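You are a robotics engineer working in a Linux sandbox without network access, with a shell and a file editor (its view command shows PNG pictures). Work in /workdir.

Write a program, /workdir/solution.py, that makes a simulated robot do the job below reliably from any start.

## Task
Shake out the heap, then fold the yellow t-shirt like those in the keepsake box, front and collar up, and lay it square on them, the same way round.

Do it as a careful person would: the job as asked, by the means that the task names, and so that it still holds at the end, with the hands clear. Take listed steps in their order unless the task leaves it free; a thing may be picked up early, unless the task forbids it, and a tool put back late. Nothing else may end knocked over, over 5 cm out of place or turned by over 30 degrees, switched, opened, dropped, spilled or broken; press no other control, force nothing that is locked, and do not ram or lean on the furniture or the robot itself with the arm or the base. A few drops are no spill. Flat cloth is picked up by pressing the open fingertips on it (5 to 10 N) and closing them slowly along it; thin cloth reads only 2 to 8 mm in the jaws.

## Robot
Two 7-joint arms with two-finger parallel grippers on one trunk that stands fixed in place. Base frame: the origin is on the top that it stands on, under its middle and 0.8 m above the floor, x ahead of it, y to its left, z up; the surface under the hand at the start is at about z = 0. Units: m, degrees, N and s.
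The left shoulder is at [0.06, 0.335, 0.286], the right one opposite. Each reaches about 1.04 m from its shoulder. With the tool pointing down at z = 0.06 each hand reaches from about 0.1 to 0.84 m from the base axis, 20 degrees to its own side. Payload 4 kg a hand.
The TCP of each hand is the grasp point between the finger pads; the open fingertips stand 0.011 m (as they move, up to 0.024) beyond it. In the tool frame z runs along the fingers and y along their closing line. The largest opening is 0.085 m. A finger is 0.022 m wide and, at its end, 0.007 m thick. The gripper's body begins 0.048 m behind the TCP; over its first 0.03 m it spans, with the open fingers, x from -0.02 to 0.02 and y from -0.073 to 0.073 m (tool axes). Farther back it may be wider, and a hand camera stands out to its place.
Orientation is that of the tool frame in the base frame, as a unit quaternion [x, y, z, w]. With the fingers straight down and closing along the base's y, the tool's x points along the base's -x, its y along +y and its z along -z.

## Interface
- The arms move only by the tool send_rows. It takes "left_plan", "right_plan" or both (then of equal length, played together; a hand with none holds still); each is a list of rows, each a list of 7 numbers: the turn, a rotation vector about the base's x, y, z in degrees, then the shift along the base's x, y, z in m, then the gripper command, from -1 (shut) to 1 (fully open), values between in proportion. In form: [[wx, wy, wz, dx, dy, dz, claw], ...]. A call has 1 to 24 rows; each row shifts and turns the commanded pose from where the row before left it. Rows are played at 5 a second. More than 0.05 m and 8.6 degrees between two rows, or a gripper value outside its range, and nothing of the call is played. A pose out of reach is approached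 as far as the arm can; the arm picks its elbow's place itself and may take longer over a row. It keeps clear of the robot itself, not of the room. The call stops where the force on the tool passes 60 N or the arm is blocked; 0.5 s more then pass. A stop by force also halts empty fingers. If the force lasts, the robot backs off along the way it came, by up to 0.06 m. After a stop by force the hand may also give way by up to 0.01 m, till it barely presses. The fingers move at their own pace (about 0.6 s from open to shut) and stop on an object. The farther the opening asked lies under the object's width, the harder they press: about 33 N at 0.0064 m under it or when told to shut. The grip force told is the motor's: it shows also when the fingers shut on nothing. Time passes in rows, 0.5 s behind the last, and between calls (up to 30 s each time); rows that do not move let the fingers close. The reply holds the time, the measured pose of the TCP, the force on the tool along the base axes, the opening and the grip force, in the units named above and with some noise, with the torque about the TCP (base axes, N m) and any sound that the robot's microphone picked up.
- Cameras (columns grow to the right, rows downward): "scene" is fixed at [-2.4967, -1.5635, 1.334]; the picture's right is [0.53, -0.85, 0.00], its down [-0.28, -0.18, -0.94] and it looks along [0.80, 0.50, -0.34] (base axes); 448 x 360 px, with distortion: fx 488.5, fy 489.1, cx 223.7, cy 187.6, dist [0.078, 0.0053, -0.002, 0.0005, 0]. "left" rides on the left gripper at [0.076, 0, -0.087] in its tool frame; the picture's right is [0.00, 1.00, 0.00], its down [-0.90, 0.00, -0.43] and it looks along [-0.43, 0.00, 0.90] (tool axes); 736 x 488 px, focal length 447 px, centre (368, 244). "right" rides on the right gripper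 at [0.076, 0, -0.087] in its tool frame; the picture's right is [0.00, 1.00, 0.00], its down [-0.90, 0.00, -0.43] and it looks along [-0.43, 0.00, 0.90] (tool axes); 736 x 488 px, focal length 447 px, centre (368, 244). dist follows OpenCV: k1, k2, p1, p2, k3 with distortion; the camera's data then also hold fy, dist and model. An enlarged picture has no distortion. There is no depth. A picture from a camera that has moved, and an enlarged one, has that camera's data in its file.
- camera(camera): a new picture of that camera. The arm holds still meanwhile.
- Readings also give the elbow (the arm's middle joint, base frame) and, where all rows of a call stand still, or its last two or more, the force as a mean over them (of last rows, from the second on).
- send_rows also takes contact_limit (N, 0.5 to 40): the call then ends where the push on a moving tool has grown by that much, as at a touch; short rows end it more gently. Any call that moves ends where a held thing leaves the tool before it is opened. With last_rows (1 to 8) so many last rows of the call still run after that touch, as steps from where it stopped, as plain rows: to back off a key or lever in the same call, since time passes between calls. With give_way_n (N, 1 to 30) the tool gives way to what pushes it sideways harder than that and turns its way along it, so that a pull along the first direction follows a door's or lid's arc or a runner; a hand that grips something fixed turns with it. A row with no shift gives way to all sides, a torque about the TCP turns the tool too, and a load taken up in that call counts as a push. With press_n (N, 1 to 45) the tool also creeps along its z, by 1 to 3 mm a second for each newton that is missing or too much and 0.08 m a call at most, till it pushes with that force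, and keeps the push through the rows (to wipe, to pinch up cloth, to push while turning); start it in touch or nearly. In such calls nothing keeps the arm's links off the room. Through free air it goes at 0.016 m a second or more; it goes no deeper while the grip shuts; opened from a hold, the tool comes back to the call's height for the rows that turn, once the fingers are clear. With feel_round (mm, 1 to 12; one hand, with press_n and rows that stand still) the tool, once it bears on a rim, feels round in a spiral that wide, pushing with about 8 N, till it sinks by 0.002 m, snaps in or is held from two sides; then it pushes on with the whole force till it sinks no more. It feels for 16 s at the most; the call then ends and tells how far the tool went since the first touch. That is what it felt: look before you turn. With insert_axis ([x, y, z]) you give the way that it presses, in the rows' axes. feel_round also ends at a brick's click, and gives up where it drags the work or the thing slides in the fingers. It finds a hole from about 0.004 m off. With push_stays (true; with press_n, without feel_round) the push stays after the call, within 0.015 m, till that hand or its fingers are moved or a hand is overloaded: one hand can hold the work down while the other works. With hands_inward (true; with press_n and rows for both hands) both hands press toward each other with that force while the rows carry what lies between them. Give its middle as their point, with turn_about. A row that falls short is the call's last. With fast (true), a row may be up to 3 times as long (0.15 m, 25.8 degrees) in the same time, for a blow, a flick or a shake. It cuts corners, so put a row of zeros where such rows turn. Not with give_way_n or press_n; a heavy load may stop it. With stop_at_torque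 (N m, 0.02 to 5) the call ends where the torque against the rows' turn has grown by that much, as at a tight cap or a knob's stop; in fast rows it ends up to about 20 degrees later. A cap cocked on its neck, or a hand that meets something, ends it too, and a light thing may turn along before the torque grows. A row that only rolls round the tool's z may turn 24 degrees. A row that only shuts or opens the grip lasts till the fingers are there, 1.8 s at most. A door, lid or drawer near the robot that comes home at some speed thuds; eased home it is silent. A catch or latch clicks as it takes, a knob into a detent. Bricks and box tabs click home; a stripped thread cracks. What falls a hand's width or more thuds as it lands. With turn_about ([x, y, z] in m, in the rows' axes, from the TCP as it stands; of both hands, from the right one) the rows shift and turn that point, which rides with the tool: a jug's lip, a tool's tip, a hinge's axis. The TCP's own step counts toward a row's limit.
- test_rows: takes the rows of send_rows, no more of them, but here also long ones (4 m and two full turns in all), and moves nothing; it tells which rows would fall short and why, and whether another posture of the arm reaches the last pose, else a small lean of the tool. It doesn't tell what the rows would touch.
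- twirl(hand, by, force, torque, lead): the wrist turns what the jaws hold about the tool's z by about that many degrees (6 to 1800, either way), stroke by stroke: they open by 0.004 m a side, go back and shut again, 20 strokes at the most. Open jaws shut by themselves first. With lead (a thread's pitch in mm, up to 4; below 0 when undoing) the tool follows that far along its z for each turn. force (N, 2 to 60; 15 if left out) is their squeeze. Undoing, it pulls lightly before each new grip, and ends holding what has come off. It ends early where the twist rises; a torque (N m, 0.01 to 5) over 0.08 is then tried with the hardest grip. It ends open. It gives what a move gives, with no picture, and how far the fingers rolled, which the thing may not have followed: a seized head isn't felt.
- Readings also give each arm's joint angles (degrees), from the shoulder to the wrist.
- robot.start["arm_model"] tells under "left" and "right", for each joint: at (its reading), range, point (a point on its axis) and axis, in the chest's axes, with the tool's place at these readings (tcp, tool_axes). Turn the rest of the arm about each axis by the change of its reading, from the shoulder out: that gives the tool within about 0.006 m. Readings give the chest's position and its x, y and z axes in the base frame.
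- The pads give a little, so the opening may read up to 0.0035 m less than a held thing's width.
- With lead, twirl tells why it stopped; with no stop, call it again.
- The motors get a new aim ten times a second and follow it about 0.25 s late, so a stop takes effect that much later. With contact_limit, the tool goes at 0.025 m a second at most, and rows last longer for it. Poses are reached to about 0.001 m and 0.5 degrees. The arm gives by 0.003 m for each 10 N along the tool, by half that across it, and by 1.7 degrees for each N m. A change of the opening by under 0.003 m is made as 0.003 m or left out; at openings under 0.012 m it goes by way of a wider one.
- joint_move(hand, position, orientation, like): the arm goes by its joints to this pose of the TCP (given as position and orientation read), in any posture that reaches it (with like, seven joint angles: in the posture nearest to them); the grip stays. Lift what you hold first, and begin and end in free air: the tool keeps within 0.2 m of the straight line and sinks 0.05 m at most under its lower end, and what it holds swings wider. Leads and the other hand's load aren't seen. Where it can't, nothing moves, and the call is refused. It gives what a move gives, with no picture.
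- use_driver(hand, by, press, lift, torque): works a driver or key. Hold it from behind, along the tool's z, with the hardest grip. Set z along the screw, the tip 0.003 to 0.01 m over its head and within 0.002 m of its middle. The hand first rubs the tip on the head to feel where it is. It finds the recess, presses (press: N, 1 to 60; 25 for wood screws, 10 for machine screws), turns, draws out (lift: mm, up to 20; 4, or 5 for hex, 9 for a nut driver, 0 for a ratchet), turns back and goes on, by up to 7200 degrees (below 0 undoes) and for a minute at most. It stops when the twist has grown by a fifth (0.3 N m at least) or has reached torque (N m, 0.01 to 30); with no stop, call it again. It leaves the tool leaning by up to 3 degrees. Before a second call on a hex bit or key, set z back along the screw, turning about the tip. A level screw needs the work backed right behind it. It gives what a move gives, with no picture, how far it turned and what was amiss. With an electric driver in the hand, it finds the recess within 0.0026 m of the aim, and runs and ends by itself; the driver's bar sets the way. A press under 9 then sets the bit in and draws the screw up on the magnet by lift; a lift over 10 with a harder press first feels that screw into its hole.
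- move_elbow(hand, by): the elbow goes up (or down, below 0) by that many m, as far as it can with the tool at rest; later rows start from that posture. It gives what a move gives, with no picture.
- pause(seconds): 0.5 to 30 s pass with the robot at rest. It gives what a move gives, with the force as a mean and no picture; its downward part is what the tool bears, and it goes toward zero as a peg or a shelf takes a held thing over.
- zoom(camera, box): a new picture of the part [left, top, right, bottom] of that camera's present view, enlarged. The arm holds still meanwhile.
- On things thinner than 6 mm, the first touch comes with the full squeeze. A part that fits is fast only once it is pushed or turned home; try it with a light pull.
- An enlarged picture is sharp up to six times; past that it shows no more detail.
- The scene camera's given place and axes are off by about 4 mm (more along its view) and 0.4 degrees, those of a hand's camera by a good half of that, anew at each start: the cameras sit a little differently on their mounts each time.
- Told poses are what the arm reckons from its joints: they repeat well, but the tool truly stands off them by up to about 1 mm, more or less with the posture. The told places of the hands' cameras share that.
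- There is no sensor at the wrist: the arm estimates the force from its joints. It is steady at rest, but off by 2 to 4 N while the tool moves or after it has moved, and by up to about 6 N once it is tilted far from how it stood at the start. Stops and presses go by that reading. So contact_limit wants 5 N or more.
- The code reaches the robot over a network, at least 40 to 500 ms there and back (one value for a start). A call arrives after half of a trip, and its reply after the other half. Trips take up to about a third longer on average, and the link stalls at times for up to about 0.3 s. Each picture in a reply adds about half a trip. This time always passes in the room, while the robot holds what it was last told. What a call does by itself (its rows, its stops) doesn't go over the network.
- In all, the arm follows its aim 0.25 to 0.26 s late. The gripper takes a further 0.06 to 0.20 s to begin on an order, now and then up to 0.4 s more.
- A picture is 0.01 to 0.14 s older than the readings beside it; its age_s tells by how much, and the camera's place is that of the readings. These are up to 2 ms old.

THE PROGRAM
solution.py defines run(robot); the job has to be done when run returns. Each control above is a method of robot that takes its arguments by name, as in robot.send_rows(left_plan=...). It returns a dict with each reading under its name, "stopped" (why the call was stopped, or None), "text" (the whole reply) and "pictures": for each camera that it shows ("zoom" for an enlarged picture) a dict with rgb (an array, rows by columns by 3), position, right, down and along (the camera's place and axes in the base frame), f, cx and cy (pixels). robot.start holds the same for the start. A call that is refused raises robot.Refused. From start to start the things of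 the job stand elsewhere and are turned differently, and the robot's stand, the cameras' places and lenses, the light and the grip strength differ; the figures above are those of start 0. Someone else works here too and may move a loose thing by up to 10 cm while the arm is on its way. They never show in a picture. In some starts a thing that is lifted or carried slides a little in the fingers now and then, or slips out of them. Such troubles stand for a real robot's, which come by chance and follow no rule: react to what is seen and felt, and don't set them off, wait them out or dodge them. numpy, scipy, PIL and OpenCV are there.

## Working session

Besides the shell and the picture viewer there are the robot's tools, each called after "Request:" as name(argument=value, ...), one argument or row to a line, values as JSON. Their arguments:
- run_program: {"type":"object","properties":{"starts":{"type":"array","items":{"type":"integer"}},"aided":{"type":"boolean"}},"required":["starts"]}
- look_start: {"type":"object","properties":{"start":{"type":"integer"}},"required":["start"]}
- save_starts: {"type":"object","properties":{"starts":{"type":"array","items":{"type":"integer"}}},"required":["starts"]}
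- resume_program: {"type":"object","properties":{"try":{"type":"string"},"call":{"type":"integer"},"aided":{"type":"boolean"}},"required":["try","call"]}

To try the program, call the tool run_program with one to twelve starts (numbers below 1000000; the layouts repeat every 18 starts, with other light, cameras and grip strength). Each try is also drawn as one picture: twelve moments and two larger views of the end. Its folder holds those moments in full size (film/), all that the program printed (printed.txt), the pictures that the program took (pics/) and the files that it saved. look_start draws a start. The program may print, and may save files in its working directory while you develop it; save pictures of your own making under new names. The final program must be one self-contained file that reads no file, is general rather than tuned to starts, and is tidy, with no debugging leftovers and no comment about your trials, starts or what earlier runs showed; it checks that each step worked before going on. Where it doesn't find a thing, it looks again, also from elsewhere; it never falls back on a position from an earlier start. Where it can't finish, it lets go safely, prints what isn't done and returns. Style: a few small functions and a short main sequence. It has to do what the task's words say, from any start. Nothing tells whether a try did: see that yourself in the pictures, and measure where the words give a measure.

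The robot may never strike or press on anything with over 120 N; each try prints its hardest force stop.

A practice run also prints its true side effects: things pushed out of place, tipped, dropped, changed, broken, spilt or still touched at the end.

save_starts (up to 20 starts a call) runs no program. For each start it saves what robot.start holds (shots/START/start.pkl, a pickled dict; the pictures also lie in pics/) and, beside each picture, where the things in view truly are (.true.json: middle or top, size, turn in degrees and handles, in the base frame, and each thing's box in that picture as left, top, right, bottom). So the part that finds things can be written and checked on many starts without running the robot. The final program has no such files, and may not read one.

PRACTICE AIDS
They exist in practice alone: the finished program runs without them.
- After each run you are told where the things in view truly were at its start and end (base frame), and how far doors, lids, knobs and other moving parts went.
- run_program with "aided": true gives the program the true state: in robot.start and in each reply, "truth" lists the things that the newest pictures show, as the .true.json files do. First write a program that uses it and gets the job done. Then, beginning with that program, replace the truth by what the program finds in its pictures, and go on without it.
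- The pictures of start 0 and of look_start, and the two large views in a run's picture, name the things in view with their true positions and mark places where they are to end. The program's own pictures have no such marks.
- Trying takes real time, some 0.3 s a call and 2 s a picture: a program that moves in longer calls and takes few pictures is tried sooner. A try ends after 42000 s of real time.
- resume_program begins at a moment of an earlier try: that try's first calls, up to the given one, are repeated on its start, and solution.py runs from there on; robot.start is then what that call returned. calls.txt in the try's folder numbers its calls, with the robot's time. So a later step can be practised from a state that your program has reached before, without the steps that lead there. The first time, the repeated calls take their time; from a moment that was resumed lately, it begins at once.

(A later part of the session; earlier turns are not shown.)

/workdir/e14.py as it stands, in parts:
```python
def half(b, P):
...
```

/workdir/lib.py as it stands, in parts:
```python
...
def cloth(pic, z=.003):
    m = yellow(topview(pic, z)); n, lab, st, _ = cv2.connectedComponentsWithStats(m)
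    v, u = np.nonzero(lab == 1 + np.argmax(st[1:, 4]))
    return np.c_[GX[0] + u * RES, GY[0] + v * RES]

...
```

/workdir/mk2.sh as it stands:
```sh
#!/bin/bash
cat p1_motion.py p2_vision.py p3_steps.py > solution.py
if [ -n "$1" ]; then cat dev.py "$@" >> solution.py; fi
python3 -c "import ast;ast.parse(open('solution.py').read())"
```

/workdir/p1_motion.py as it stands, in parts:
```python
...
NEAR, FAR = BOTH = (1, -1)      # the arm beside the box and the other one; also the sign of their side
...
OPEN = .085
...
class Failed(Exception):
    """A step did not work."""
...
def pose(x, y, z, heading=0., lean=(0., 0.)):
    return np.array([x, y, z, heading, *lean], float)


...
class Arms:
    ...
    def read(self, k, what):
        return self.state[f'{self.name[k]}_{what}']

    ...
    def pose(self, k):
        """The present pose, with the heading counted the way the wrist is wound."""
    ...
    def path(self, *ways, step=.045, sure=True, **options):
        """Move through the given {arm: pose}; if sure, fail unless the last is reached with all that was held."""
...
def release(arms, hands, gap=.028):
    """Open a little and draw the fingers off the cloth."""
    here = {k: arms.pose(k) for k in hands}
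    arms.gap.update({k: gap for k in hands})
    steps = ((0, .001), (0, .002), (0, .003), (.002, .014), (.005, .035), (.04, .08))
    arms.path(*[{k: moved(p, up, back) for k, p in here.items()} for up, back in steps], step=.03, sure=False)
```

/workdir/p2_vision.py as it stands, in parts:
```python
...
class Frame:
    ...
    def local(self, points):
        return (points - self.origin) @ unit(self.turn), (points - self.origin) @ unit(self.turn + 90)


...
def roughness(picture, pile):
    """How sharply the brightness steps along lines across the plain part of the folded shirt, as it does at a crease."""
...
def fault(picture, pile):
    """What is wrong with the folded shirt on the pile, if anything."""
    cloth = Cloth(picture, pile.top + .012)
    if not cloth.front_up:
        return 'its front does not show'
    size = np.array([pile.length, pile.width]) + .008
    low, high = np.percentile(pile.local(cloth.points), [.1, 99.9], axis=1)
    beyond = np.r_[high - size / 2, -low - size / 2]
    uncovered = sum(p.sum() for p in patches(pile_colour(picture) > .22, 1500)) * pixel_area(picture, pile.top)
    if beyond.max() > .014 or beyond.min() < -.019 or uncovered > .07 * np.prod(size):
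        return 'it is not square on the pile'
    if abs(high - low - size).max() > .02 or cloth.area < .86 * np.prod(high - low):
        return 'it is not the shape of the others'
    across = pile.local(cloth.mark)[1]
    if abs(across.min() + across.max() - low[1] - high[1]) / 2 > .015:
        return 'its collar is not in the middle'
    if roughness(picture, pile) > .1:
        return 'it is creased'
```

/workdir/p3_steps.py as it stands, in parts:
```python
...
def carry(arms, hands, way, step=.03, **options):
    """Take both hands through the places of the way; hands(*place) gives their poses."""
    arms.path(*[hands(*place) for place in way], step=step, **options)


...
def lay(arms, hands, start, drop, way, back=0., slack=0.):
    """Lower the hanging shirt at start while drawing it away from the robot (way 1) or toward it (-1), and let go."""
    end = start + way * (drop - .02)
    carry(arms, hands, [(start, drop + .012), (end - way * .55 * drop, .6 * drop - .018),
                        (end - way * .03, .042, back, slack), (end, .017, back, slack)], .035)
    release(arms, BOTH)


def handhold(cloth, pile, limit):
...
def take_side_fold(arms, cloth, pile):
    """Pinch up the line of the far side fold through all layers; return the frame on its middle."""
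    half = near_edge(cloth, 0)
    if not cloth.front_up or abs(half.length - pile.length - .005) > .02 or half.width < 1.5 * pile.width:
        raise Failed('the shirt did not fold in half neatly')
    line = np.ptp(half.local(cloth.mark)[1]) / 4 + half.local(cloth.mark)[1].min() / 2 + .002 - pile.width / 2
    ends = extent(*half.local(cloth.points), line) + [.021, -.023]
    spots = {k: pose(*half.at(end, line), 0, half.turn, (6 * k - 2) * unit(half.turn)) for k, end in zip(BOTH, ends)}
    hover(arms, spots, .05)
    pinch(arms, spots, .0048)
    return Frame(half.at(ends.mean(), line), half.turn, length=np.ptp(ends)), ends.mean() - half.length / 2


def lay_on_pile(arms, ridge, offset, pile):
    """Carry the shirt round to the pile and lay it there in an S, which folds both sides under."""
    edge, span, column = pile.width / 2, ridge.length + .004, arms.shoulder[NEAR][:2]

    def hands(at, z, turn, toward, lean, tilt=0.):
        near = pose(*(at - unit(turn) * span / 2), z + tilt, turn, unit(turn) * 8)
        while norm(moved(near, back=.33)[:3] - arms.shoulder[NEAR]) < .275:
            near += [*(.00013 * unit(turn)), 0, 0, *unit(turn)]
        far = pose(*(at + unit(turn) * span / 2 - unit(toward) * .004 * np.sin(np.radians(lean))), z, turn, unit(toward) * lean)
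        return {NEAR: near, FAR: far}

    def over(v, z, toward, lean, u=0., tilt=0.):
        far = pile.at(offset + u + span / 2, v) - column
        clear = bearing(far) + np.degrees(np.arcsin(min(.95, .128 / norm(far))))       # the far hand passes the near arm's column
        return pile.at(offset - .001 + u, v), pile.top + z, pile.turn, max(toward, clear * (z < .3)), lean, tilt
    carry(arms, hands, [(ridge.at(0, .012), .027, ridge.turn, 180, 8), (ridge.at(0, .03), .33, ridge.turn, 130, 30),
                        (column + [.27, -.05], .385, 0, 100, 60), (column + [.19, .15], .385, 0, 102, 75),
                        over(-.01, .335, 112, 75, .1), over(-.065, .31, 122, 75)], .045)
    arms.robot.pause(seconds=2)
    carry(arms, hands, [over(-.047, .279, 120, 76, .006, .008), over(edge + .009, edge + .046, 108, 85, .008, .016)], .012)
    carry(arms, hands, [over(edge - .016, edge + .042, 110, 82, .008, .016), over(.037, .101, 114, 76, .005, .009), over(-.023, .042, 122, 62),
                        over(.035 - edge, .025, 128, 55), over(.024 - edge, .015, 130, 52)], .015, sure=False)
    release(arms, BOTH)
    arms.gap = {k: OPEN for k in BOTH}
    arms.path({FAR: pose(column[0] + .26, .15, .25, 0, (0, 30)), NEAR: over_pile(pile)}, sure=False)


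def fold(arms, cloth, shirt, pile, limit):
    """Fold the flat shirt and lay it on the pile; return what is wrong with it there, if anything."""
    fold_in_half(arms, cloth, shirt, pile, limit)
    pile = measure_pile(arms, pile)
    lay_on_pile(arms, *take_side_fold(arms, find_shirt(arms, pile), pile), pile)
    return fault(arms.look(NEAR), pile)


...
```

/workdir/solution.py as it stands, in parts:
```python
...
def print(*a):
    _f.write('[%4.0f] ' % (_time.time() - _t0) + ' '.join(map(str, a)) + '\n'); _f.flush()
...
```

```bash
cd /workdir && cp p1_motion.py my/p1_034pre.py && cp p2_vision.py my/p2_034pre.py && cp p3_steps.py my/p3_034pre.py && python3 - <<'E'
s=open('p3_steps.py').read()
a="""    line = np.ptp(half.local(cloth.mark)[1]) / 4 + half.local(cloth.mark)[1].min() / 2 + .002 - pile.width / 2
"""
b="""    across = half.local(cloth.mark)[1]
    line = (across.min() + across.max()) / 4 - pile.width / 2 - .003
"""
assert a in s; s=s.replace(a,b)
a=s[s.index("    carry(arms, hands, [over(-.047"):s.index("    release(arms, BOTH)\n    arms.gap = {k: OPEN for k in BOTH}\n    arms.path({FAR: pose(column")]
b="""    carry(arms, hands, [over(-.043, .287, 120, 76, .006, .008), over(edge + .011, edge + .056, 108, 85, .008, .016)], .012)
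    carry(arms, hands, [over(edge - .014, edge + .05, 110, 82, .008, .016), over(.037, .106, 114, 76, .005, .009), over(-.026, .043, 122, 62),
                        over(.031 - edge, .025, 128, 55), over(.02 - edge, .015, 130, 52)], .015, sure=False)
"""
s=s.replace(a,b)
s=s.replace("over(-.01, .335, 112, 75, .1), over(-.065, .31, 122, 75)]","over(-.01, .34, 112, 75, .1), over(-.061, .318, 122, 75)]")
open('p3_steps.py','w').write(s)
s=open('p2_vision.py').read()
s=s.replace("beyond.min() < -.019","beyond.min() < -.017").replace("abs(high - low - size).max() > .02 or","abs(high - low - size).max() > .018 or").replace("roughness(picture, pile) > .1:","roughness(picture, pile) > .11:")
open('p2_vision.py','w').write(s)
E
cat > d2.py <<'E'
PATIENCE = 1100
_fault = fault
_n = []
def fault(*a):
    _n.append(_fault(*a))
    return 'forced' if len(_n) == 1 else None
_find = find_shirt
def find_shirt(arms, pile):
    if arms.state['t'] > 720: globals()['PATIENCE'] = 0; raise Failed('dev time is up')
    return _find(arms, pile)
E
python3 - <<'E'
# check that the clearance term (z < .3) still applies to the same waypoints
import re
s=open('/workdir/p3_steps.py').read(); print(s[s.index('def lay_on_pile'):s.index('def fold(')])
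E
./mk2.sh d2.py && tail -12 solution.py; grep -h "far hand\|carry" runs/033_start2{18,27,30}/log.txt | grep -E "\[ ?-?[0-9.]+ 0\.6[0-9]* " | cut -c1-260; grep -h "measure_pile" runs/033_start2{18,27,30}/log.txt | grep ">>"
```

```text
def lay_on_pile(arms, ridge, offset, pile):
    """Carry the shirt round to the pile and lay it there in an S, which folds both sides under."""
    edge, span, column = pile.width / 2, ridge.length + .004, arms.shoulder[NEAR][:2]

    def hands(at, z, turn, toward, lean, tilt=0.):
        near = pose(*(at - unit(turn) * span / 2), z + tilt, turn, unit(turn) * 8)
        while norm(moved(near, back=.33)[:3] - arms.shoulder[NEAR]) < .275:
            near += [*(.00013 * unit(turn)), 0, 0, *unit(turn)]
        far = pose(*(at + unit(turn) * span / 2 - unit(toward) * .004 * np.sin(np.radians(lean))), z, turn, unit(toward) * lean)
        return {NEAR: near, FAR: far}

    def over(v, z, toward, lean, u=0., tilt=0.):
        far = pile.at(offset + u + span / 2, v) - column
        clear = bearing(far) + np.degrees(np.arcsin(min(.95, .128 / norm(far))))       # the far hand passes the near arm's column
        return pile.at(offset - .001 + u, v), pile.top + z, pile.turn, max(toward, clear * (z < .3)), lean, tilt
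    carry(arms, hands, [(ridge.at(0, .012), .027, ridge.turn, 180, 8), (ridge.at(0, .03), .33, ridge.turn, 130, 30),
                        (column + [.27, -.05], .385, 0, 100, 60), (column + [.19, .15], .385, 0, 102, 75),
                        over(-.01, .34, 112, 75, .1), over(-.061, .318, 122, 75)], .045)
    arms.robot.pause(seconds=2)
    carry(arms, hands, [over(-.043, .287, 120, 76, .006, .008), over(edge + .011, edge + .056, 108, 85, .008, .016)], .012)
    carry(arms, hands, [over(edge - .014, edge + .05, 110, 82, .008, .016), over(.037, .106, 114, 76, .005, .009), over(-.026, .043, 122, 62),
                        over(.031 - edge, .025, 128, 55), over(.02 - edge, .015, 130, 52)], .015, sure=False)
    release(arms, BOTH)
    arms.gap = {k: OPEN for k in BOTH}
    arms.path({FAR: pose(column[0] + .26, .15, .25, 0, (0, 30)), NEAR: over_pile(pile)}, sure=False)



    _jaws(s, hands, gap, *a, **k); print('>> jaws', gap, [(h, s.read(h, 'finger_gap'), s.read(h, 'contact_force')[2]) for h in hands], s.state['stopped'])
Arms.jaws = _j
PATIENCE = 1100
_fault = fault
_n = []
def fault(*a):
    _n.append(_fault(*a))
    return 'forced' if len(_n) == 1 else None
_find = find_shirt
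def find_shirt(arms, pile):
    if arms.state['t'] > 720: globals()['PATIENCE'] = 0; raise Failed('dev time is up')
    return _find(arms, pile)
[2165] carry:573 t 256.8 +1:[0.224 0.287 0.009][-90  0  0] F[ 1.9 -1.  0.7] gap0.0031 e0.64 q[6, -32, -155, 136, -42, 19, -34] -1:[0.225 0.032 0.009][90 0 0] F[0.3 0.6 2.4] gap0.0024 e0.58 q[-34, -46, -147, 102, -36, 43, -4]
[3133] carry:573 t 317.3 +1:[-0.094 0.622 0.19 ][1 8 0] F[ 2. -1.7 0.9] gap0.0065 e0.70 q[133, -8, -144, 118, 4, 56, -98] -1:[0.047 0.619 0.175][ 1 -27 81] F[-5.  3.5 2.5] gap0.0068 e0.24 q[-53, -95, -94, 47, 6, 8, 9]
[2271] carry:573 t 262.5 +1:[0.231 0.099 0.073][-1 8 0] F[ 2. -1.1 0.4] gap0.0073 e0.66 q[-22, -27, -146, 123, -40, 35, 84] -1:[0.376 0.096 0.072][ -1 -11  2] F[-2.1 0.6 -1. ] gap0.0068 e0.49 q[-31, -60, -150, 52, -17, 79, 54]
[2844] carry:573 t 278.0 +1:[-0.091 0.618 0.183][1 8 0] F[ 1.4 -1.1 -1.9] gap0.0073 e0.70 q[132, -8, -144, 120, 3, 54, -97] -1:[0.054 0.617 0.166][ 2 -27 81] F[ 0.3 -0.1 0.2] gap0.0065 e0.24 q[-52, -96, -93, 46, 5, 10, 8]
[2497] carry:573 t 287.6 +1:[0.226 0.098 0.072][-4 8 -1] F[ 1.1 0.6 -0.7] gap0.0068 e0.66 q[-21, -27, -145, 124, -40, 34, 83] -1:[0.374 0.089 0.073][ -4 -11  1] F[-1.6 -1.2 -0.9] gap0.0068 e0.50 q[-30, -60, -148, 54, -18, 78, 57]
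[3092] carry:573 t 304.2 +1:[-0.096 0.669 0.188][1 8 0] F[1.5 0.1 0.8] gap0.0068 e0.69 q[127, -14, -146, 112, 0, 56, -93] -1:[0.052 0.667 0.171][ 1 -27 80] F[ 1. -4.3 1.1] gap0.0065 e0.24 q[-64, -95, -94, 21, 4, 23, 13]
[2234] >> measure_pile [-0.023  0.527  0.997  0.172  0.19   0.042]
[1940] >> measure_pile [-0.02   0.525  1.217  0.17   0.188  0.036]
[2176] >> measure_pile [-0.023  0.576  1.045  0.17   0.187  0.041]
```

Request:
run_program(
  starts=[216,236,237,238,239,241,243,244,245,247,248,250],
)

```text
start 216: the program ran to its end; ended at 732 s after 334 calls; force stops 0; side effects: none; picture: runs/034_start216/film.png
truly, at the start (base frame, m): small yellow t-shirt middle [0.089, 0.173, 0.023], its own corners (two of the hem, then the upper outer ends) [[0.163, 0.227, 0.002], [0.075, 0.253, 0.015], [0.003, 0.232, 0.011], [0.161, 0.094, 0.001]], the middle of its top edge [-0.023, 0.161, 0.015], 24% lying open; rubber stamp middle [0.42, 0.51, 0.039], turned 90.0 degrees; label printer print key middle [0.484, 0.597, 0.029], slid to -0.0 (shut 0.0, open 0.003); label printer delete key middle [0.538, 0.597, 0.029], slid to -0.0 (shut 0.0, open 0.003); label printer r key middle [0.511, 0.628, 0.029], slid to -0.0 (shut 0.0, open 0.003); hole punch lever middle [0.688, 0.42, 0.114], turned to -0.0 degrees (shut 0.0, open 48.0); loan card middle [0.28, 0.5, 0.001], turned -180.0 degrees; label printer z key middle [0.484, 0.65, 0.029], slid to -0.0 (shut 0.0, open 0.003); label printer i key middle [0.538, 0.628, 0.029], slid to -0.0 (shut 0.0, open 0.003); label printer q key middle [0.511, 0.65, 0.029], slid to -0.0 (shut 0.0, open 0.003); label printer y key middle [0.484, 0.673, 0.029], slid to -0.0 (shut 0.0, open 0.003); label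 printer h key middle [0.538, 0.65, 0.029], slid to -0.0 (shut 0.0, open 0.003); tape lid middle [0.605, 0.634, 0.053], turned to -0.0 degrees (shut 0.0, open 105.0); label printer p key middle [0.511, 0.673, 0.029], slid to -0.0 (shut 0.0, open 0.003); ink pad middle [0.32, 0.63, 0.008], turned -90.0 degrees; label printer g key middle [0.538, 0.673, 0.029], slid to -0.0 (shut 0.0, open 0.003)
truly, at the end (base frame, m): small yellow t-shirt middle [0.302, 0.055, 0.005], its own corners (two of the hem, then the upper outer ends) [[0.126, 0.208, 0.009], [0.341, 0.239, 0.002], [0.483, 0.027, 0.001], [0.123, -0.091, 0.004]], the middle of its top edge [0.357, -0.105, 0.002], 89% lying open; rubber stamp middle [0.42, 0.51, 0.039], turned 90.0 degrees; booklet middle [0.3, -0.36, 0.003], turned -97.0 degrees; booklet middle [0.3, -0.36, 0.001], turned -86.0 degrees; box tag middle [0.3, -0.51, 0.001], turned -86.0 degrees; loan card middle [0.28, 0.5, 0.001], turned -180.0 degrees; sharpener crank middle [0.6, -0.559, 0.122], turned to 0.0 degrees (shut 0.0, open 360.0); box tag middle [0.3, -0.585, 0.001], turned -95.0 degrees; eyelet press lever middle [0.643, -0.32, 0.13], turned to -0.0 degrees (shut 0.0, open 48.0); label printer print key middle [0.484, 0.597, 0.029], slid to -0.0 (shut 0.0, open 0.003); pencil sharpener middle [0.6, -0.5, 0.063], turned -90.0 degrees; shavings drawer middle [0.564, -0.5, 0.028], slid to 0.0 (shut 0.0, open 0.052); ink pad middle [0.32, 0.63, 0.008], turned -90.0 degrees; staple strip middle [0.46, -0.24, 0.003], turned 90.0 degrees; staple strip middle [0.49, -0.24, 0.003], turned 90.0 degrees; label printer delete key middle [0.538, 0.597, 0.029], slid to -0.0 (shut 0.0, open 0.003)
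truly, parts that move: label printer print key slides from 0 (shut) to 3 (open) mm: -0 at the start, -0 to -0 on the way, -0 at the end; label printer delete key slides from 0 (shut) to 3 (open) mm: -0 at the start, -0 to -0 on the way, -0 at the end; label printer r key slides from 0 (shut) to 3 (open) mm: -0 at the start, -0 to -0 on the way, -0 at the end; hole punch lever turns from 0 (shut) to 48 (open) degrees: -0 at the start, -0 to -0 on the way, -0 at the end; label printer z key slides from 0 (shut) to 3 (open) mm: -0 at the start, -0 to -0 on the way, -0 at the end; label printer i key slides from 0 (shut) to 3 (open) mm: -0 at the start, -0 to -0 on the way, -0 at the end; label printer q key slides from 0 (shut) to 3 (open) mm: -0 at the start, -0 to -0 on the way, -0 at the end; label printer y key slides from 0 (shut) to 3 (open) mm: -0 at the start, -0 to -0 on the way, -0 at the end

start 236: the program ran to its end; ended at 789 s after 285 calls; force stops 0; side effects: none; picture: runs/034_start236/film.png
truly, at the start (base frame, m): small yellow t-shirt middle [-0.03, -0.184, 0.023], its own corners (two of the hem, then the upper outer ends) [[-0.116, -0.215, 0.002], [-0.039, -0.264, 0.015], [0.036, -0.264, 0.011], [-0.078, -0.088, 0.001]], the middle of its top edge [0.08, -0.204, 0.015], 24% lying open
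truly, at the end (base frame, m): small yellow t-shirt middle [-0.292, -0.062, 0.01], its own corners (two of the hem, then the upper outer ends) [[-0.353, 0.06, 0.002], [-0.366, -0.197, 0.009], [-0.182, -0.25, 0.003], [-0.191, 0.137, 0.001]], the middle of its top edge [-0.193, -0.058, 0.002], 60% lying open; rubber stamp middle [-0.32, -0.51, 0.039], turned -90.0 degrees; hole punch lever middle [-0.588, -0.42, 0.114], turned to -0.0 degrees (shut 0.0, open 48.0); label printer print key middle [-0.384, -0.597, 0.029], slid to -0.0 (shut 0.0, open 0.003); booklet middle [-0.2, 0.36, 0.003], turned 83.0 degrees; booklet middle [-0.2, 0.36, 0.001], turned 94.0 degrees; label printer delete key middle [-0.438, -0.597, 0.029], slid to -0.0 (shut 0.0, open 0.003); box tag middle [-0.2, 0.51, 0.001], turned 94.0 degrees; label printer r key middle [-0.411, -0.628, 0.029], slid to -0.0 (shut 0.0, open 0.003); loan card middle [-0.18, -0.5, 0.001], turned 0.0 degrees; label printer i key middle [-0.438, -0.628, 0.029], slid to -0.0 (shut 0.0, open 0.003); hole punch middle [-0.548, -0.42, 0.034], turned 90.0 degrees; label printer z key middle [-0.384, -0.65, 0.029], slid to -0.0 (shut 0.0, open 0.003); label printer q key middle [-0.411, -0.65, 0.029], slid to -0.0 (shut 0.0, open 0.003); tape lid middle [-0.505, -0.634, 0.053], turned to -0.0 degrees (shut 0.0, open 105.0); label printer h key middle [-0.438, -0.65, 0.029], slid to -0.0 (shut 0.0, open 0.003)
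truly, parts that move: hole punch lever turns from 0 (shut) to 48 (open) degrees: -0 at the start, -0 to -0 on the way, -0 at the end; label printer print key slides from 0 (shut) to 3 (open) mm: -0 at the start, -0 to -0 on the way, -0 at the end; label printer delete key slides from 0 (shut) to 3 (open) mm: -0 at the start, -0 to -0 on the way, -0 at the end; label printer r key slides from 0 (shut) to 3 (open) mm: -0 at the start, -0 to -0 on the way, -0 at the end; label printer z key slides from 0 (shut) to 3 (open) mm: -0 at the start, -0 to -0 on the way, -0 at the end; label printer i key slides from 0 (shut) to 3 (open) mm: -0 at the start, -0 to -0 on the way, -0 at the end; label printer q key slides from 0 (shut) to 3 (open) mm: -0 at the start, -0 to -0 on the way, -0 at the end; label printer y key slides from 0 (shut) to 3 (open) mm: -0 at the start, -0 to -0 on the way, -0 at the end

start 237: the program ran to its end; ended at 743 s after 296 calls; force stops 0; side effects: none; picture: runs/034_start237/film.png
truly, at the start (base frame, m): small yellow t-shirt middle [-0.009, -0.164, 0.023], its own corners (two of the hem, then the upper outer ends) [[-0.083, -0.218, 0.002], [0.005, -0.244, 0.015], [0.077, -0.223, 0.011], [-0.081, -0.085, 0.001]], the middle of its top edge [0.103, -0.153, 0.015], 24% lying open
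truly, at the end (base frame, m): small yellow t-shirt middle [-0.265, -0.077, 0.015], its own corners (two of the hem, then the upper outer ends) [[-0.179, -0.024, 0.003], [-0.315, 0.131, 0.002], [-0.197, -0.084, 0.001], [-0.349, -0.194, 0.008]], the middle of its top edge [-0.302, -0.188, 0.02], 33% lying open; sharpener crank middle [-0.5, 0.559, 0.122], turned to 0.0 degrees (shut 0.0, open 360.0); eyelet press lever middle [-0.543, 0.32, 0.13], turned to -0.0 degrees (shut 0.0, open 48.0); rubber stamp middle [-0.32, -0.51, 0.039], turned -90.0 degrees; pencil sharpener middle [-0.5, 0.5, 0.063], turned 90.0 degrees; hole punch lever middle [-0.588, -0.42, 0.114], turned to -0.0 degrees (shut 0.0, open 48.0); shavings drawer middle [-0.463, 0.5, 0.028], slid to 0.0 (shut 0.0, open 0.052); label printer print key middle [-0.384, -0.597, 0.029], slid to -0.0 (shut 0.0, open 0.003); booklet middle [-0.2, 0.36, 0.003], turned 83.0 degrees; label printer delete key middle [-0.438, -0.597, 0.029], slid to -0.0 (shut 0.0, open 0.003); box tag middle [-0.2, 0.51, 0.001], turned 94.0 degrees; label printer r key middle [-0.411, -0.628, 0.029], slid to -0.0 (shut 0.0, open 0.003); staple strip middle [-0.36, 0.24, 0.003], turned -90.0 degrees; loan card middle [-0.18, -0.5, 0.001], turned 0.0 degrees; staple strip middle [-0.39, 0.24, 0.003], turned -90.0 degrees; label printer i key middle [-0.438, -0.628, 0.029], slid to -0.0 (shut 0.0, open 0.003)
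truly, parts that move: embossing press lever turns from 0 (shut) to 48 (open) degrees: -0 at the start, -0 to -0 on the way, -0 at the end; hole punch lever turns from 0 (shut) to 48 (open) degrees: -0 at the start, -0 to -0 on the way, -0 at the end; eyelet press lever turns from 0 (shut) to 48 (open) degrees: -0 at the start, -0 to -0 on the way, -0 at the end; shavings drawer slides from 0 (shut) to 52 (open) mm: 0 at the start, 0 to 0 on the way, 0 at the end; sharpener crank turns from 0 (shut) to 360 (open) degrees: 0 at the start, 0 to 0 on the way, 0 at the end; booklet stapler lever turns from 0 (shut) to 48 (open) degrees: -0 at the start, -0 to -0 on the way, -0 at the end; label printer delete key slides from 0 (shut) to 3 (open) mm: -0 at the start, -0 to -0 on the way, -0 at the end; label printer print key slides from 0 (shut) to 3 (open) mm: -0 at the start, -0 to -0 on the way, -0 at the end

start 238: the program ran to its end; ended at 492 s after 210 calls; force stops 0; side effects: none; picture: runs/034_start238/film.png
truly, at the start (base frame, m): small yellow t-shirt middle [0.129, 0.103, 0.023], its own corners (two of the hem, then the upper outer ends) [[0.215, 0.131, 0.002], [0.139, 0.183, 0.015], [0.064, 0.185, 0.011], [0.173, 0.005, 0.001]], the middle of its top edge [0.018, 0.126, 0.015], 24% lying open; label printer print key middle [0.484, 0.597, 0.029], slid to -0.0 (shut 0.0, open 0.003); rubber stamp middle [0.42, 0.51, 0.039], turned 90.0 degrees; label printer r key middle [0.511, 0.628, 0.029], slid to -0.0 (shut 0.0, open 0.003); label printer z key middle [0.484, 0.651, 0.029], slid to -0.0 (shut 0.0, open 0.003); label printer delete key middle [0.538, 0.597, 0.029], slid to -0.0 (shut 0.0, open 0.003); label printer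 q key middle [0.511, 0.651, 0.029], slid to -0.0 (shut 0.0, open 0.003); label printer y key middle [0.484, 0.673, 0.029], slid to -0.0 (shut 0.0, open 0.003); label printer i key middle [0.538, 0.628, 0.029], slid to -0.0 (shut 0.0, open 0.003); label printer p key middle [0.511, 0.673, 0.029], slid to -0.0 (shut 0.0, open 0.003); label printer h key middle [0.538, 0.651, 0.029], slid to -0.0 (shut 0.0, open 0.003); label printer x key middle [0.484, 0.696, 0.029], slid to -0.0 (shut 0.0, open 0.003); tape lid middle [0.605, 0.634, 0.053], turned to -0.0 degrees (shut 0.0, open 105.0); label printer g key middle [0.538, 0.673, 0.029], slid to -0.0 (shut 0.0, open 0.003); label printer o key middle [0.511, 0.696, 0.029], slid to -0.0 (shut 0.0, open 0.003); label printer w key middle [0.484, 0.718, 0.029], slid to -0.0 (shut 0.0, open 0.003)
truly, at the end (base frame, m): small yellow t-shirt middle [0.079, 0.529, 0.06], its own corners (two of the hem, then the upper outer ends) [[0.177, 0.545, 0.046], [0.152, 0.495, 0.046], [0.09, 0.553, 0.064], [0.093, 0.521, 0.046]], the middle of its top edge [0.171, 0.532, 0.056], 27% lying open; folded blue t-shirt middle [0.082, 0.525, 0.034], turned -91.0 degrees; folded pink t-shirt middle [0.075, 0.518, 0.014], turned -92.0 degrees; keepsake box middle [0.078, 0.52, 0.012], turned -90.0 degrees; embossing press lever middle [0.676, 0.16, 0.118], turned to -0.0 degrees (shut 0.0, open 48.0); embossing press middle [0.647, 0.16, 0.036], turned -90.0 degrees; loan card middle [0.28, 0.5, 0.001], turned -180.0 degrees; lease middle [0.05, 0.83, 0.0], its own corners [[0.155, 0.979, 0.0], [-0.055, 0.978, 0.0], [-0.055, 0.681, 0.0], [0.155, 0.682, 0.0]], 100% lying open; ink pad middle [0.32, 0.63, 0.008], turned -90.0 degrees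; booklet stapler lever middle [0.67, -0.08, 0.102], turned to -0.0 degrees (shut 0.0, open 48.0)
truly, parts that move: label printer print key slides from 0 (shut) to 3 (open) mm: -0 at the start, -0 to -0 on the way, -0 at the end; label printer r key slides from 0 (shut) to 3 (open) mm: -0 at the start, -0 to -0 on the way, -0 at the end; label printer z key slides from 0 (shut) to 3 (open) mm: -0 at the start, -0 to -0 on the way, -0 at the end; label printer delete key slides from 0 (shut) to 3 (open) mm: -0 at the start, -0 to -0 on the way, -0 at the end; label printer q key slides from 0 (shut) to 3 (open) mm: -0 at the start, -0 to -0 on the way, -0 at the end; label printer y key slides from 0 (shut) to 3 (open) mm: -0 at the start, -0 to -0 on the way, -0 at the end; label printer i key slides from 0 (shut) to 3 (open) mm: -0 at the start, -0 to -0 on the way, -0 at the end; label printer p key slides from 0 (shut) to 3 (open) mm: -0 at the start, -0 to -0 on the way, -0 at the end

start 239: the program ran to its end; ended at 606 s after 263 calls; force stops 0; side effects: none; picture: runs/034_start239/film.png
truly, at the start (base frame, m): small yellow t-shirt middle [0.103, 0.175, 0.023], its own corners (two of the hem, then the upper outer ends) [[0.186, 0.213, 0.002], [0.105, 0.256, 0.015], [0.03, 0.251, 0.011], [0.157, 0.083, 0.001]], the middle of its top edge [-0.009, 0.187, 0.015], 24% lying open; rubber stamp middle [0.42, 0.51, 0.039], turned 90.0 degrees; label printer print key middle [0.484, 0.597, 0.029], slid to -0.0 (shut 0.0, open 0.003); label printer z key middle [0.484, 0.65, 0.029], slid to -0.0 (shut 0.0, open 0.003); label printer r key middle [0.511, 0.628, 0.029], slid to -0.0 (shut 0.0, open 0.003); label printer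 delete key middle [0.538, 0.597, 0.029], slid to -0.0 (shut 0.0, open 0.003); label printer q key middle [0.511, 0.65, 0.029], slid to -0.0 (shut 0.0, open 0.003); label printer y key middle [0.484, 0.673, 0.029], slid to -0.0 (shut 0.0, open 0.003); label printer i key middle [0.538, 0.628, 0.029], slid to -0.0 (shut 0.0, open 0.003); label printer p key middle [0.511, 0.673, 0.029], slid to -0.0 (shut 0.0, open 0.003); label printer h key middle [0.538, 0.65, 0.029], slid to -0.0 (shut 0.0, open 0.003); label printer x key middle [0.484, 0.695, 0.029], slid to -0.0 (shut 0.0, open 0.003); label printer g key middle [0.538, 0.673, 0.029], slid to -0.0 (shut 0.0, open 0.003); label printer o key middle [0.511, 0.695, 0.029], slid to -0.0 (shut 0.0, open 0.003); tape lid middle [0.605, 0.634, 0.053], turned to -0.0 degrees (shut 0.0, open 105.0); label printer w key middle [0.484, 0.718, 0.029], slid to -0.0 (shut 0.0, open 0.003)
truly, at the end (base frame, m): small yellow t-shirt middle [0.072, 0.522, 0.061], its own corners (two of the hem, then the upper outer ends) [[0.127, 0.5, 0.046], [0.13, 0.483, 0.046], [0.047, 0.545, 0.056], [0.105, 0.554, 0.046]], the middle of its top edge [0.161, 0.491, 0.062], 27% lying open; folded blue t-shirt middle [0.081, 0.525, 0.034], turned -90.0 degrees; folded pink t-shirt middle [0.076, 0.518, 0.014], turned -92.0 degrees; keepsake box middle [0.078, 0.52, 0.012], turned -90.0 degrees; embossing press lever middle [0.676, 0.16, 0.118], turned to -0.0 degrees (shut 0.0, open 48.0); embossing press middle [0.648, 0.16, 0.036], turned -90.0 degrees; loan card middle [0.28, 0.5, 0.001], turned -180.0 degrees; lease middle [0.05, 0.83, 0.0], its own corners [[0.155, 0.979, 0.0], [-0.055, 0.979, 0.0], [-0.055, 0.682, 0.0], [0.155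, 0.682, 0.0]], 100% lying open; booklet stapler lever middle [0.67, -0.08, 0.102], turned to -0.0 degrees (shut 0.0, open 48.0); ink pad middle [0.32, 0.63, 0.008], turned -90.0 degrees
truly, parts that move: label printer print key slides from 0 (shut) to 3 (open) mm: -0 at the start, -0 to -0 on the way, -0 at the end; label printer z key slides from 0 (shut) to 3 (open) mm: -0 at the start, -0 to -0 on the way, -0 at the end; label printer r key slides from 0 (shut) to 3 (open) mm: -0 at the start, -0 to -0 on the way, -0 at the end; label printer delete key slides from 0 (shut) to 3 (open) mm: -0 at the start, -0 to -0 on the way, -0 at the end; label printer q key slides from 0 (shut) to 3 (open) mm: -0 at the start, -0 to -0 on the way, -0 at the end; label printer y key slides from 0 (shut) to 3 (open) mm: -0 at the start, -0 to -0 on the way, -0 at the end; label printer i key slides from 0 (shut) to 3 (open) mm: -0 at the start, -0 to -0 on the way, -0 at the end; label printer p key slides from 0 (shut) to 3 (open) mm: -0 at the start, -0 to -0 on the way, -0 at the end

start 241: the program ran to its end; ended at 569 s after 216 calls; force stops 0; side effects: none; picture: runs/034_start241/film.png
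truly, at the start (base frame, m): small yellow t-shirt middle [-0.018, -0.174, 0.023], its own corners (two of the hem, then the upper outer ends) [[-0.108, -0.187, 0.002], [-0.042, -0.251, 0.015], [0.031, -0.266, 0.011], [-0.046, -0.07, 0.001]], the middle of its top edge [0.087, -0.215, 0.015], 24% lying open
truly, at the end (base frame, m): small yellow t-shirt middle [0.025, -0.52, 0.061], its own corners (two of the hem, then the upper outer ends) [[-0.013, -0.544, 0.046], [-0.048, -0.493, 0.046], [0.012, -0.534, 0.065], [0.023, -0.517, 0.046]], the middle of its top edge [-0.066, -0.514, 0.052], 27% lying open; folded blue t-shirt middle [0.014, -0.523, 0.034], turned 87.0 degrees; folded pink t-shirt middle [0.023, -0.516, 0.014], turned 86.0 degrees; keepsake box middle [0.022, -0.52, 0.012], turned 90.0 degrees; embossing press lever middle [-0.576, -0.16, 0.118], turned to -0.0 degrees (shut 0.0, open 48.0); loan card middle [-0.18, -0.5, 0.001], turned 0.0 degrees; embossing press middle [-0.548, -0.16, 0.036], turned 90.0 degrees; lease middle [0.05, -0.83, 0.0], its own corners [[-0.055, -0.978, 0.0], [0.155, -0.979, 0.0], [0.155, -0.682, 0.0], [-0.055, -0.681, 0.0]], 100% lying open
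truly, parts that move: embossing press lever turns from 0 (shut) to 48 (open) degrees: -0 at the start, -0 to -0 on the way, -0 at the end; hole punch lever turns from 0 (shut) to 48 (open) degrees: -0 at the start, -0 to -0 on the way, -0 at the end; booklet stapler lever turns from 0 (shut) to 48 (open) degrees: -0 at the start, -0 to -0 on the way, -0 at the end; eyelet press lever turns from 0 (shut) to 48 (open) degrees: -0 at the start, -0 to -0 on the way, -0 at the end; shavings drawer slides from 0 (shut) to 52 (open) mm: 0 at the start, 0 to 0 on the way, 0 at the end; label printer print key slides from 0 (shut) to 3 (open) mm: -0 at the start, -0 to -0 on the way, -0 at the end; label printer delete key slides from 0 (shut) to 3 (open) mm: -0 at the start, -0 to -0 on the way, -0 at the end; label printer r key slides from 0 (shut) to 3 (open) mm: -0 at the start, -0 to -0 on the way, -0 at the end

start 243: the program ran to its end; ended at 760 s after 286 calls; force stops 0; side effects: none; picture: runs/034_start243/film.png
truly, at the start (base frame, m): small yellow t-shirt middle [0.079, 0.144, 0.023], its own corners (two of the hem, then the upper outer ends) [[0.162, 0.183, 0.002], [0.08, 0.224, 0.015], [0.006, 0.217, 0.011], [0.136, 0.052, 0.001]], the middle of its top edge [-0.033, 0.153, 0.015], 24% lying open; rubber stamp middle [0.37, 0.51, 0.039], turned 90.0 degrees; hole punch lever middle [0.638, 0.42, 0.114], turned to -0.0 degrees (shut 0.0, open 48.0); embossing press lever middle [0.626, 0.16, 0.118], turned to -0.0 degrees (shut 0.0, open 48.0); booklet stapler lever middle [0.62, -0.08, 0.102], turned to -0.0 degrees (shut 0.0, open 48.0); label printer print key middle [0.434, 0.597, 0.029], slid to -0.0 (shut 0.0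, open 0.003); label printer delete key middle [0.488, 0.597, 0.029], slid to -0.0 (shut 0.0, open 0.003); label printer r key middle [0.461, 0.628, 0.029], slid to -0.0 (shut 0.0, open 0.003); label printer i key middle [0.488, 0.628, 0.029], slid to -0.0 (shut 0.0, open 0.003); label printer z key middle [0.434, 0.651, 0.029], slid to -0.0 (shut 0.0, open 0.003); hole punch middle [0.597, 0.42, 0.034], turned -90.0 degrees; tape lid middle [0.555, 0.634, 0.053], turned to -0.0 degrees (shut 0.0, open 105.0); label printer q key middle [0.461, 0.651, 0.029], slid to -0.0 (shut 0.0, open 0.003); booklet stapler middle [0.598, -0.08, 0.034], turned -90.0 degrees; loan card middle [0.23, 0.5, 0.001], turned -180.0 degrees; embossing press middle [0.597, 0.16, 0.036], turned -90.0 degrees
truly, at the end (base frame, m): small yellow t-shirt middle [0.28, 0.078, 0.016], its own corners (two of the hem, then the upper outer ends) [[0.166, 0.166, 0.003], [0.154, -0.032, 0.002], [0.406, -0.06, 0.002], [0.26, 0.154, 0.001]], the middle of its top edge [0.348, 0.107, 0.002], 50% lying open; sharpener crank middle [0.55, -0.559, 0.122], turned to 0.0 degrees (shut 0.0, open 360.0); eyelet press lever middle [0.594, -0.32, 0.13], turned to -0.0 degrees (shut 0.0, open 48.0); booklet middle [0.25, -0.36, 0.003], turned -97.0 degrees; booklet middle [0.25, -0.36, 0.001], turned -86.0 degrees; pencil sharpener middle [0.55, -0.5, 0.063], turned -90.0 degrees; box tag middle [0.25, -0.51, 0.001], turned -86.0 degrees; loan card middle [0.23, 0.5, 0.001], turned -180.0 degrees; shavings drawer middle [0.514, -0.5, 0.028], slid to 0.0 (shut 0.0, open 0.052); hole punch lever middle [0.638, 0.42, 0.114], turned to -0.0 degrees (shut 0.0, open 48.0); staple strip middle [0.41, -0.24, 0.003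], turned 90.0 degrees; box tag middle [0.25, -0.585, 0.001], turned -95.0 degrees; staple strip middle [0.44, -0.24, 0.003], turned 90.0 degrees; ink pad middle [0.27, 0.63, 0.008], turned -90.0 degrees; hole punch middle [0.597, 0.42, 0.034], turned -90.0 degrees; tape lid middle [0.555, 0.634, 0.053], turned to -0.0 degrees (shut 0.0, open 105.0)
truly, parts that move: hole punch lever turns from 0 (shut) to 48 (open) degrees: -0 at the start, -0 to -0 on the way, -0 at the end; embossing press lever turns from 0 (shut) to 48 (open) degrees: -0 at the start, -0 to -0 on the way, -0 at the end; booklet stapler lever turns from 0 (shut) to 48 (open) degrees: -0 at the start, -0 to -0 on the way, -0 at the end; label printer print key slides from 0 (shut) to 3 (open) mm: -0 at the start, -0 to -0 on the way, -0 at the end; label printer delete key slides from 0 (shut) to 3 (open) mm: -0 at the start, -0 to -0 on the way, -0 at the end; label printer r key slides from 0 (shut) to 3 (open) mm: -0 at the start, -0 to -0 on the way, -0 at the end; label printer i key slides from 0 (shut) to 3 (open) mm: -0 at the start, -0 to -0 on the way, -0 at the end; label printer z key slides from 0 (shut) to 3 (open) mm: -0 at the start, -0 to -0 on the way, -0 at the end

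start 244: the program ran to its end; ended at 572 s after 232 calls; force stops 0; side effects: none; picture: runs/034_start244/film.png
truly, at the start (base frame, m): small yellow t-shirt middle [0.077, 0.163, 0.023], its own corners (two of the hem, then the upper outer ends) [[0.16, 0.2, 0.002], [0.079, 0.243, 0.015], [0.004, 0.238, 0.011], [0.131, 0.07, 0.001]], the middle of its top edge [-0.035, 0.174, 0.015], 24% lying open; booklet stapler lever middle [0.62, -0.03, 0.102], turned to -0.0 degrees (shut 0.0, open 48.0); rubber stamp middle [0.37, 0.56, 0.039], turned 90.0 degrees; hole punch lever middle [0.638, 0.47, 0.114], turned to -0.0 degrees (shut 0.0, open 48.0); staple strip middle [0.41, -0.19, 0.003], turned 90.0 degrees; booklet stapler middle [0.598, -0.03, 0.034], turned -90.0 degrees; staple strip middle [0.44, -0.19, 0.003], turned 90.0 degrees; label printer print key middle [0.434, 0.647, 0.029], slid to -0.0 (shut 0.0, open 0.003); embossing press lever middle [0.626, 0.21, 0.118], turned to -0.0 degrees (shut 0.0, open 48.0); hole punch middle [0.597, 0.47, 0.034], turned -90.0 degrees; label printer delete key middle [0.488, 0.647, 0.029], slid to -0.0 (shut 0.0, open 0.003); loan card middle [0.23, 0.55, 0.001], turned -180.0 degrees; label printer r key middle [0.461, 0.678, 0.029], slid to -0.0 (shut 0.0, open 0.003); label printer i key middle [0.488, 0.678, 0.029], slid to -0.0 (shut 0.0, open 0.003); label printer z key middle [0.434, 0.701, 0.029], slid to -0.0 (shut 0.0, open 0.003); label printer q key middle [0.461, 0.701, 0.029], slid to -0.0 (shut 0.0, open 0.003)
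truly, at the end (base frame, m): small yellow t-shirt middle [0.006, 0.567, 0.061], its own corners (two of the hem, then the upper outer ends) [[0.085, 0.517, 0.047], [0.109, 0.502, 0.046], [-0.021, 0.577, 0.071], [0.016, 0.543, 0.046]], the middle of its top edge [0.085, 0.581, 0.061], 27% lying open; folded blue t-shirt middle [0.032, 0.574, 0.034], turned -91.0 degrees; folded pink t-shirt middle [0.025, 0.567, 0.014], turned -92.0 degrees; keepsake box middle [0.028, 0.57, 0.012], turned -90.0 degrees; booklet stapler lever middle [0.62, -0.03, 0.102], turned to -0.0 degrees (shut 0.0, open 48.0); embossing press middle [0.597, 0.21, 0.036], turned -90.0 degrees; booklet stapler middle [0.598, -0.03, 0.034], turned -90.0 degrees; loan card middle [0.23, 0.55, 0.001], turned -180.0 degrees; lease middle [0.0, 0.88, 0.0], its own corners [[0.105, 1.029, 0.0], [-0.105, 1.028, 0.0], [-0.105, 0.731, 0.0], [0.105, 0.732, 0.0]], 100% lying open
truly, parts that move: booklet stapler lever turns from 0 (shut) to 48 (open) degrees: -0 at the start, -0 to -0 on the way, -0 at the end; hole punch lever turns from 0 (shut) to 48 (open) degrees: -0 at the start, -0 to -0 on the way, -0 at the end; label printer print key slides from 0 (shut) to 3 (open) mm: -0 at the start, -0 to -0 on the way, -0 at the end; embossing press lever turns from 0 (shut) to 48 (open) degrees: -0 at the start, -0 to -0 on the way, -0 at the end; label printer delete key slides from 0 (shut) to 3 (open) mm: -0 at the start, -0 to -0 on the way, -0 at the end; label printer r key slides from 0 (shut) to 3 (open) mm: -0 at the start, -0 to -0 on the way, -0 at the end; label printer i key slides from 0 (shut) to 3 (open) mm: -0 at the start, -0 to -0 on the way, -0 at the end; label printer z key slides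 from 0 (shut) to 3 (open) mm: -0 at the start, -0 to -0 on the way, -0 at the end

start 245: the program ran to its end; ended at 650 s after 255 calls; force stops 1, the hardest at 63 N; side effects: none; picture: runs/034_start245/film.png
truly, at the start (base frame, m): small yellow t-shirt middle [-0.037, -0.163, 0.023], its own corners (two of the hem, then the upper outer ends) [[-0.114, -0.21, 0.002], [-0.029, -0.243, 0.015], [0.044, -0.229, 0.011], [-0.102, -0.078, 0.001]], the middle of its top edge [0.076, -0.16, 0.015], 24% lying open
truly, at the end (base frame, m): small yellow t-shirt middle [0.032, -0.525, 0.06], its own corners (two of the hem, then the upper outer ends) [[-0.045, -0.541, 0.046], [-0.043, -0.49, 0.051], [0.022, -0.549, 0.058], [0.007, -0.535, 0.046]], the middle of its top edge [-0.063, -0.506, 0.048], 28% lying open; folded blue t-shirt middle [0.019, -0.525, 0.034], turned 90.0 degrees; folded pink t-shirt middle [0.025, -0.518, 0.014], turned 88.0 degrees; keepsake box middle [0.022, -0.52, 0.012], turned 90.0 degrees; embossing press lever middle [-0.576, -0.16, 0.118], turned to -0.0 degrees (shut 0.0, open 48.0); loan card middle [-0.18, -0.5, 0.001], turned 0.0 degrees; embossing press middle [-0.548, -0.16, 0.036], turned 90.0 degrees; lease middle [0.05, -0.83, 0.0], its own corners [[-0.055, -0.979, 0.0], [0.155, -0.979, 0.0], [0.155, -0.682, 0.0], [-0.055, -0.682, 0.0]], 100% lying open; ink pad middle [-0.22, -0.63, 0.008], turned 90.0 degrees
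truly, parts that move: hole punch lever turns from 0 (shut) to 48 (open) degrees: -0 at the start, -0 to -0 on the way, -0 at the end; label printer print key slides from 0 (shut) to 3 (open) mm: -0 at the start, -0 to -0 on the way, -0 at the end; label printer delete key slides from 0 (shut) to 3 (open) mm: -0 at the start, -0 to -0 on the way, -0 at the end; label printer r key slides from 0 (shut) to 3 (open) mm: -0 at the start, -0 to -0 on the way, -0 at the end; label printer z key slides from 0 (shut) to 3 (open) mm: -0 at the start, -0 to -0 on the way, -0 at the end; label printer i key slides from 0 (shut) to 3 (open) mm: -0 at the start, -0 to -0 on the way, -0 at the end; label printer q key slides from 0 (shut) to 3 (open) mm: -0 at the start, -0 to -0 on the way, -0 at the end; label printer y key slides from 0 (shut) to 3 (open) mm: -0 at the start, -0 to -0 on the way, -0 at the end

start 247: the program ran to its end; ended at 760 s after 307 calls; force stops 0; side effects: none; picture: runs/034_start247/film.png
truly, at the start (base frame, m): small yellow t-shirt middle [0.124, 0.188, 0.023], its own corners (two of the hem, then the upper outer ends) [[0.198, 0.241, 0.002], [0.11, 0.268, 0.015], [0.038, 0.247, 0.011], [0.196, 0.109, 0.001]], the middle of its top edge [0.012, 0.177, 0.015], 24% lying open; label printer print key middle [0.484, 0.597, 0.029], slid to -0.0 (shut 0.0, open 0.003); label printer z key middle [0.484, 0.651, 0.029], slid to -0.0 (shut 0.0, open 0.003); rubber stamp middle [0.42, 0.51, 0.039], turned 90.0 degrees; label printer r key middle [0.511, 0.628, 0.029], slid to -0.0 (shut 0.0, open 0.003); label printer y key middle [0.484, 0.673, 0.029], slid to -0.0 (shut 0.0, open 0.003); label printer q key middle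 [0.511, 0.651, 0.029], slid to -0.0 (shut 0.0, open 0.003); label printer x key middle [0.484, 0.696, 0.029], slid to -0.0 (shut 0.0, open 0.003); label printer p key middle [0.511, 0.673, 0.029], slid to -0.0 (shut 0.0, open 0.003); label printer delete key middle [0.538, 0.597, 0.029], slid to -0.0 (shut 0.0, open 0.003); label printer i key middle [0.538, 0.628, 0.029], slid to -0.0 (shut 0.0, open 0.003); label printer h key middle [0.538, 0.651, 0.029], slid to -0.0 (shut 0.0, open 0.003); label printer o key middle [0.511, 0.696, 0.029], slid to -0.0 (shut 0.0, open 0.003); label printer w key middle [0.484, 0.718, 0.029], slid to -0.0 (shut 0.0, open 0.003); label printer g key middle [0.538, 0.673, 0.029], slid to -0.0 (shut 0.0, open 0.003); label printer n key middle [0.511, 0.718, 0.029], slid to -0.0 (shut 0.0, open 0.003)
truly, at the end (base frame, m): small yellow t-shirt middle [0.308, 0.043, 0.006], its own corners (two of the hem, then the upper outer ends) [[0.12, 0.192, 0.002], [0.123, -0.032, 0.004], [0.396, -0.08, 0.001], [0.405, 0.175, 0.001]], the middle of its top edge [0.483, 0.025, 0.002], 86% lying open; rubber stamp middle [0.42, 0.51, 0.039], turned 90.0 degrees; booklet middle [0.3, -0.36, 0.003], turned -97.0 degrees; booklet middle [0.3, -0.36, 0.001], turned -86.0 degrees; box tag middle [0.3, -0.51, 0.001], turned -86.0 degrees; loan card middle [0.28, 0.5, 0.001], turned -180.0 degrees; sharpener crank middle [0.6, -0.559, 0.122], turned to 0.0 degrees (shut 0.0, open 360.0); box tag middle [0.3, -0.585, 0.001], turned -95.0 degrees; eyelet press lever middle [0.644, -0.32, 0.13], turned to -0.0 degrees (shut 0.0, open 48.0); label printer print key middle [0.484, 0.597, 0.029], slid to -0.0 (shut 0.0, open 0.003); pencil sharpener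 middle [0.6, -0.5, 0.063], turned -90.0 degrees; shavings drawer middle [0.564, -0.5, 0.028], slid to 0.0 (shut 0.0, open 0.052); ink pad middle [0.32, 0.63, 0.008], turned -90.0 degrees; staple strip middle [0.46, -0.24, 0.003], turned 90.0 degrees; staple strip middle [0.49, -0.24, 0.003], turned 90.0 degrees; label printer delete key middle [0.538, 0.597, 0.029], slid to -0.0 (shut 0.0, open 0.003)
truly, parts that move: label printer print key slides from 0 (shut) to 3 (open) mm: -0 at the start, -0 to -0 on the way, -0 at the end; label printer z key slides from 0 (shut) to 3 (open) mm: -0 at the start, -0 to -0 on the way, -0 at the end; label printer r key slides from 0 (shut) to 3 (open) mm: -0 at the start, -0 to -0 on the way, -0 at the end; label printer y key slides from 0 (shut) to 3 (open) mm: -0 at the start, -0 to -0 on the way, -0 at the end; label printer q key slides from 0 (shut) to 3 (open) mm: -0 at the start, -0 to -0 on the way, -0 at the end; label printer x key slides from 0 (shut) to 3 (open) mm: -0 at the start, -0 to -0 on the way, -0 at the end; label printer p key slides from 0 (shut) to 3 (open) mm: -0 at the start, -0 to -0 on the way, -0 at the end; label printer delete key slides from 0 (shut) to 3 (open) mm: -0 at the start, -0 to -0 on the way, -0 at the end

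start 248: the program ran to its end; ended at 746 s after 290 calls; force stops 0; side effects: none; picture: runs/034_start248/film.png
truly, at the start (base frame, m): small yellow t-shirt middle [0.054, -0.177, 0.023], its own corners (two of the hem, then the upper outer ends) [[-0.032, -0.209, 0.002], [0.046, -0.257, 0.015], [0.121, -0.257, 0.011], [0.005, -0.081, 0.001]], the middle of its top edge [0.164, -0.196, 0.015], 24% lying open
truly, at the end (base frame, m): small yellow t-shirt middle [-0.254, -0.035, 0.005], its own corners (two of the hem, then the upper outer ends) [[-0.073, -0.201, 0.002], [-0.062, 0.056, 0.003], [-0.343, 0.122, 0.001], [-0.35, -0.183, 0.013]], the middle of its top edge [-0.429, -0.01, 0.002], 90% lying open; pencil sharpener middle [-0.5, 0.45, 0.063], turned 90.0 degrees; eyelet press lever middle [-0.543, 0.27, 0.13], turned to -0.0 degrees (shut 0.0, open 48.0); shavings drawer middle [-0.463, 0.45, 0.028], slid to 0.0 (shut 0.0, open 0.052); rubber stamp middle [-0.32, -0.56, 0.039], turned -90.0 degrees; hole punch lever middle [-0.588, -0.47, 0.114], turned to -0.0 degrees (shut 0.0, open 48.0); box tag middle [-0.2, 0.46, 0.001], turned 94.0 degrees; booklet middle [-0.2, 0.31, 0.003], turned 83.0 degrees; booklet middle [-0.2, 0.31, 0.001], turned 94.0 degrees; box tag middle [-0.2, 0.535, 0.001], turned 85.0 degrees; label printer print key middle [-0.384, -0.647, 0.029], slid to -0.0 (shut 0.0, open 0.003); embossing press lever middle [-0.576, -0.21, 0.118], turned to -0.0 degrees (shut 0.0, open 48.0); drawing pencil middle [-0.32, 0.619, 0.004], turned -90.0 degrees; hole punch middle [-0.548, -0.47, 0.034], turned 90.0 degrees; loan card middle [-0.18, -0.55, 0.001], turned 0.0 degrees; label printer delete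 key middle [-0.438, -0.647, 0.029], slid to -0.0 (shut 0.0, open 0.003)
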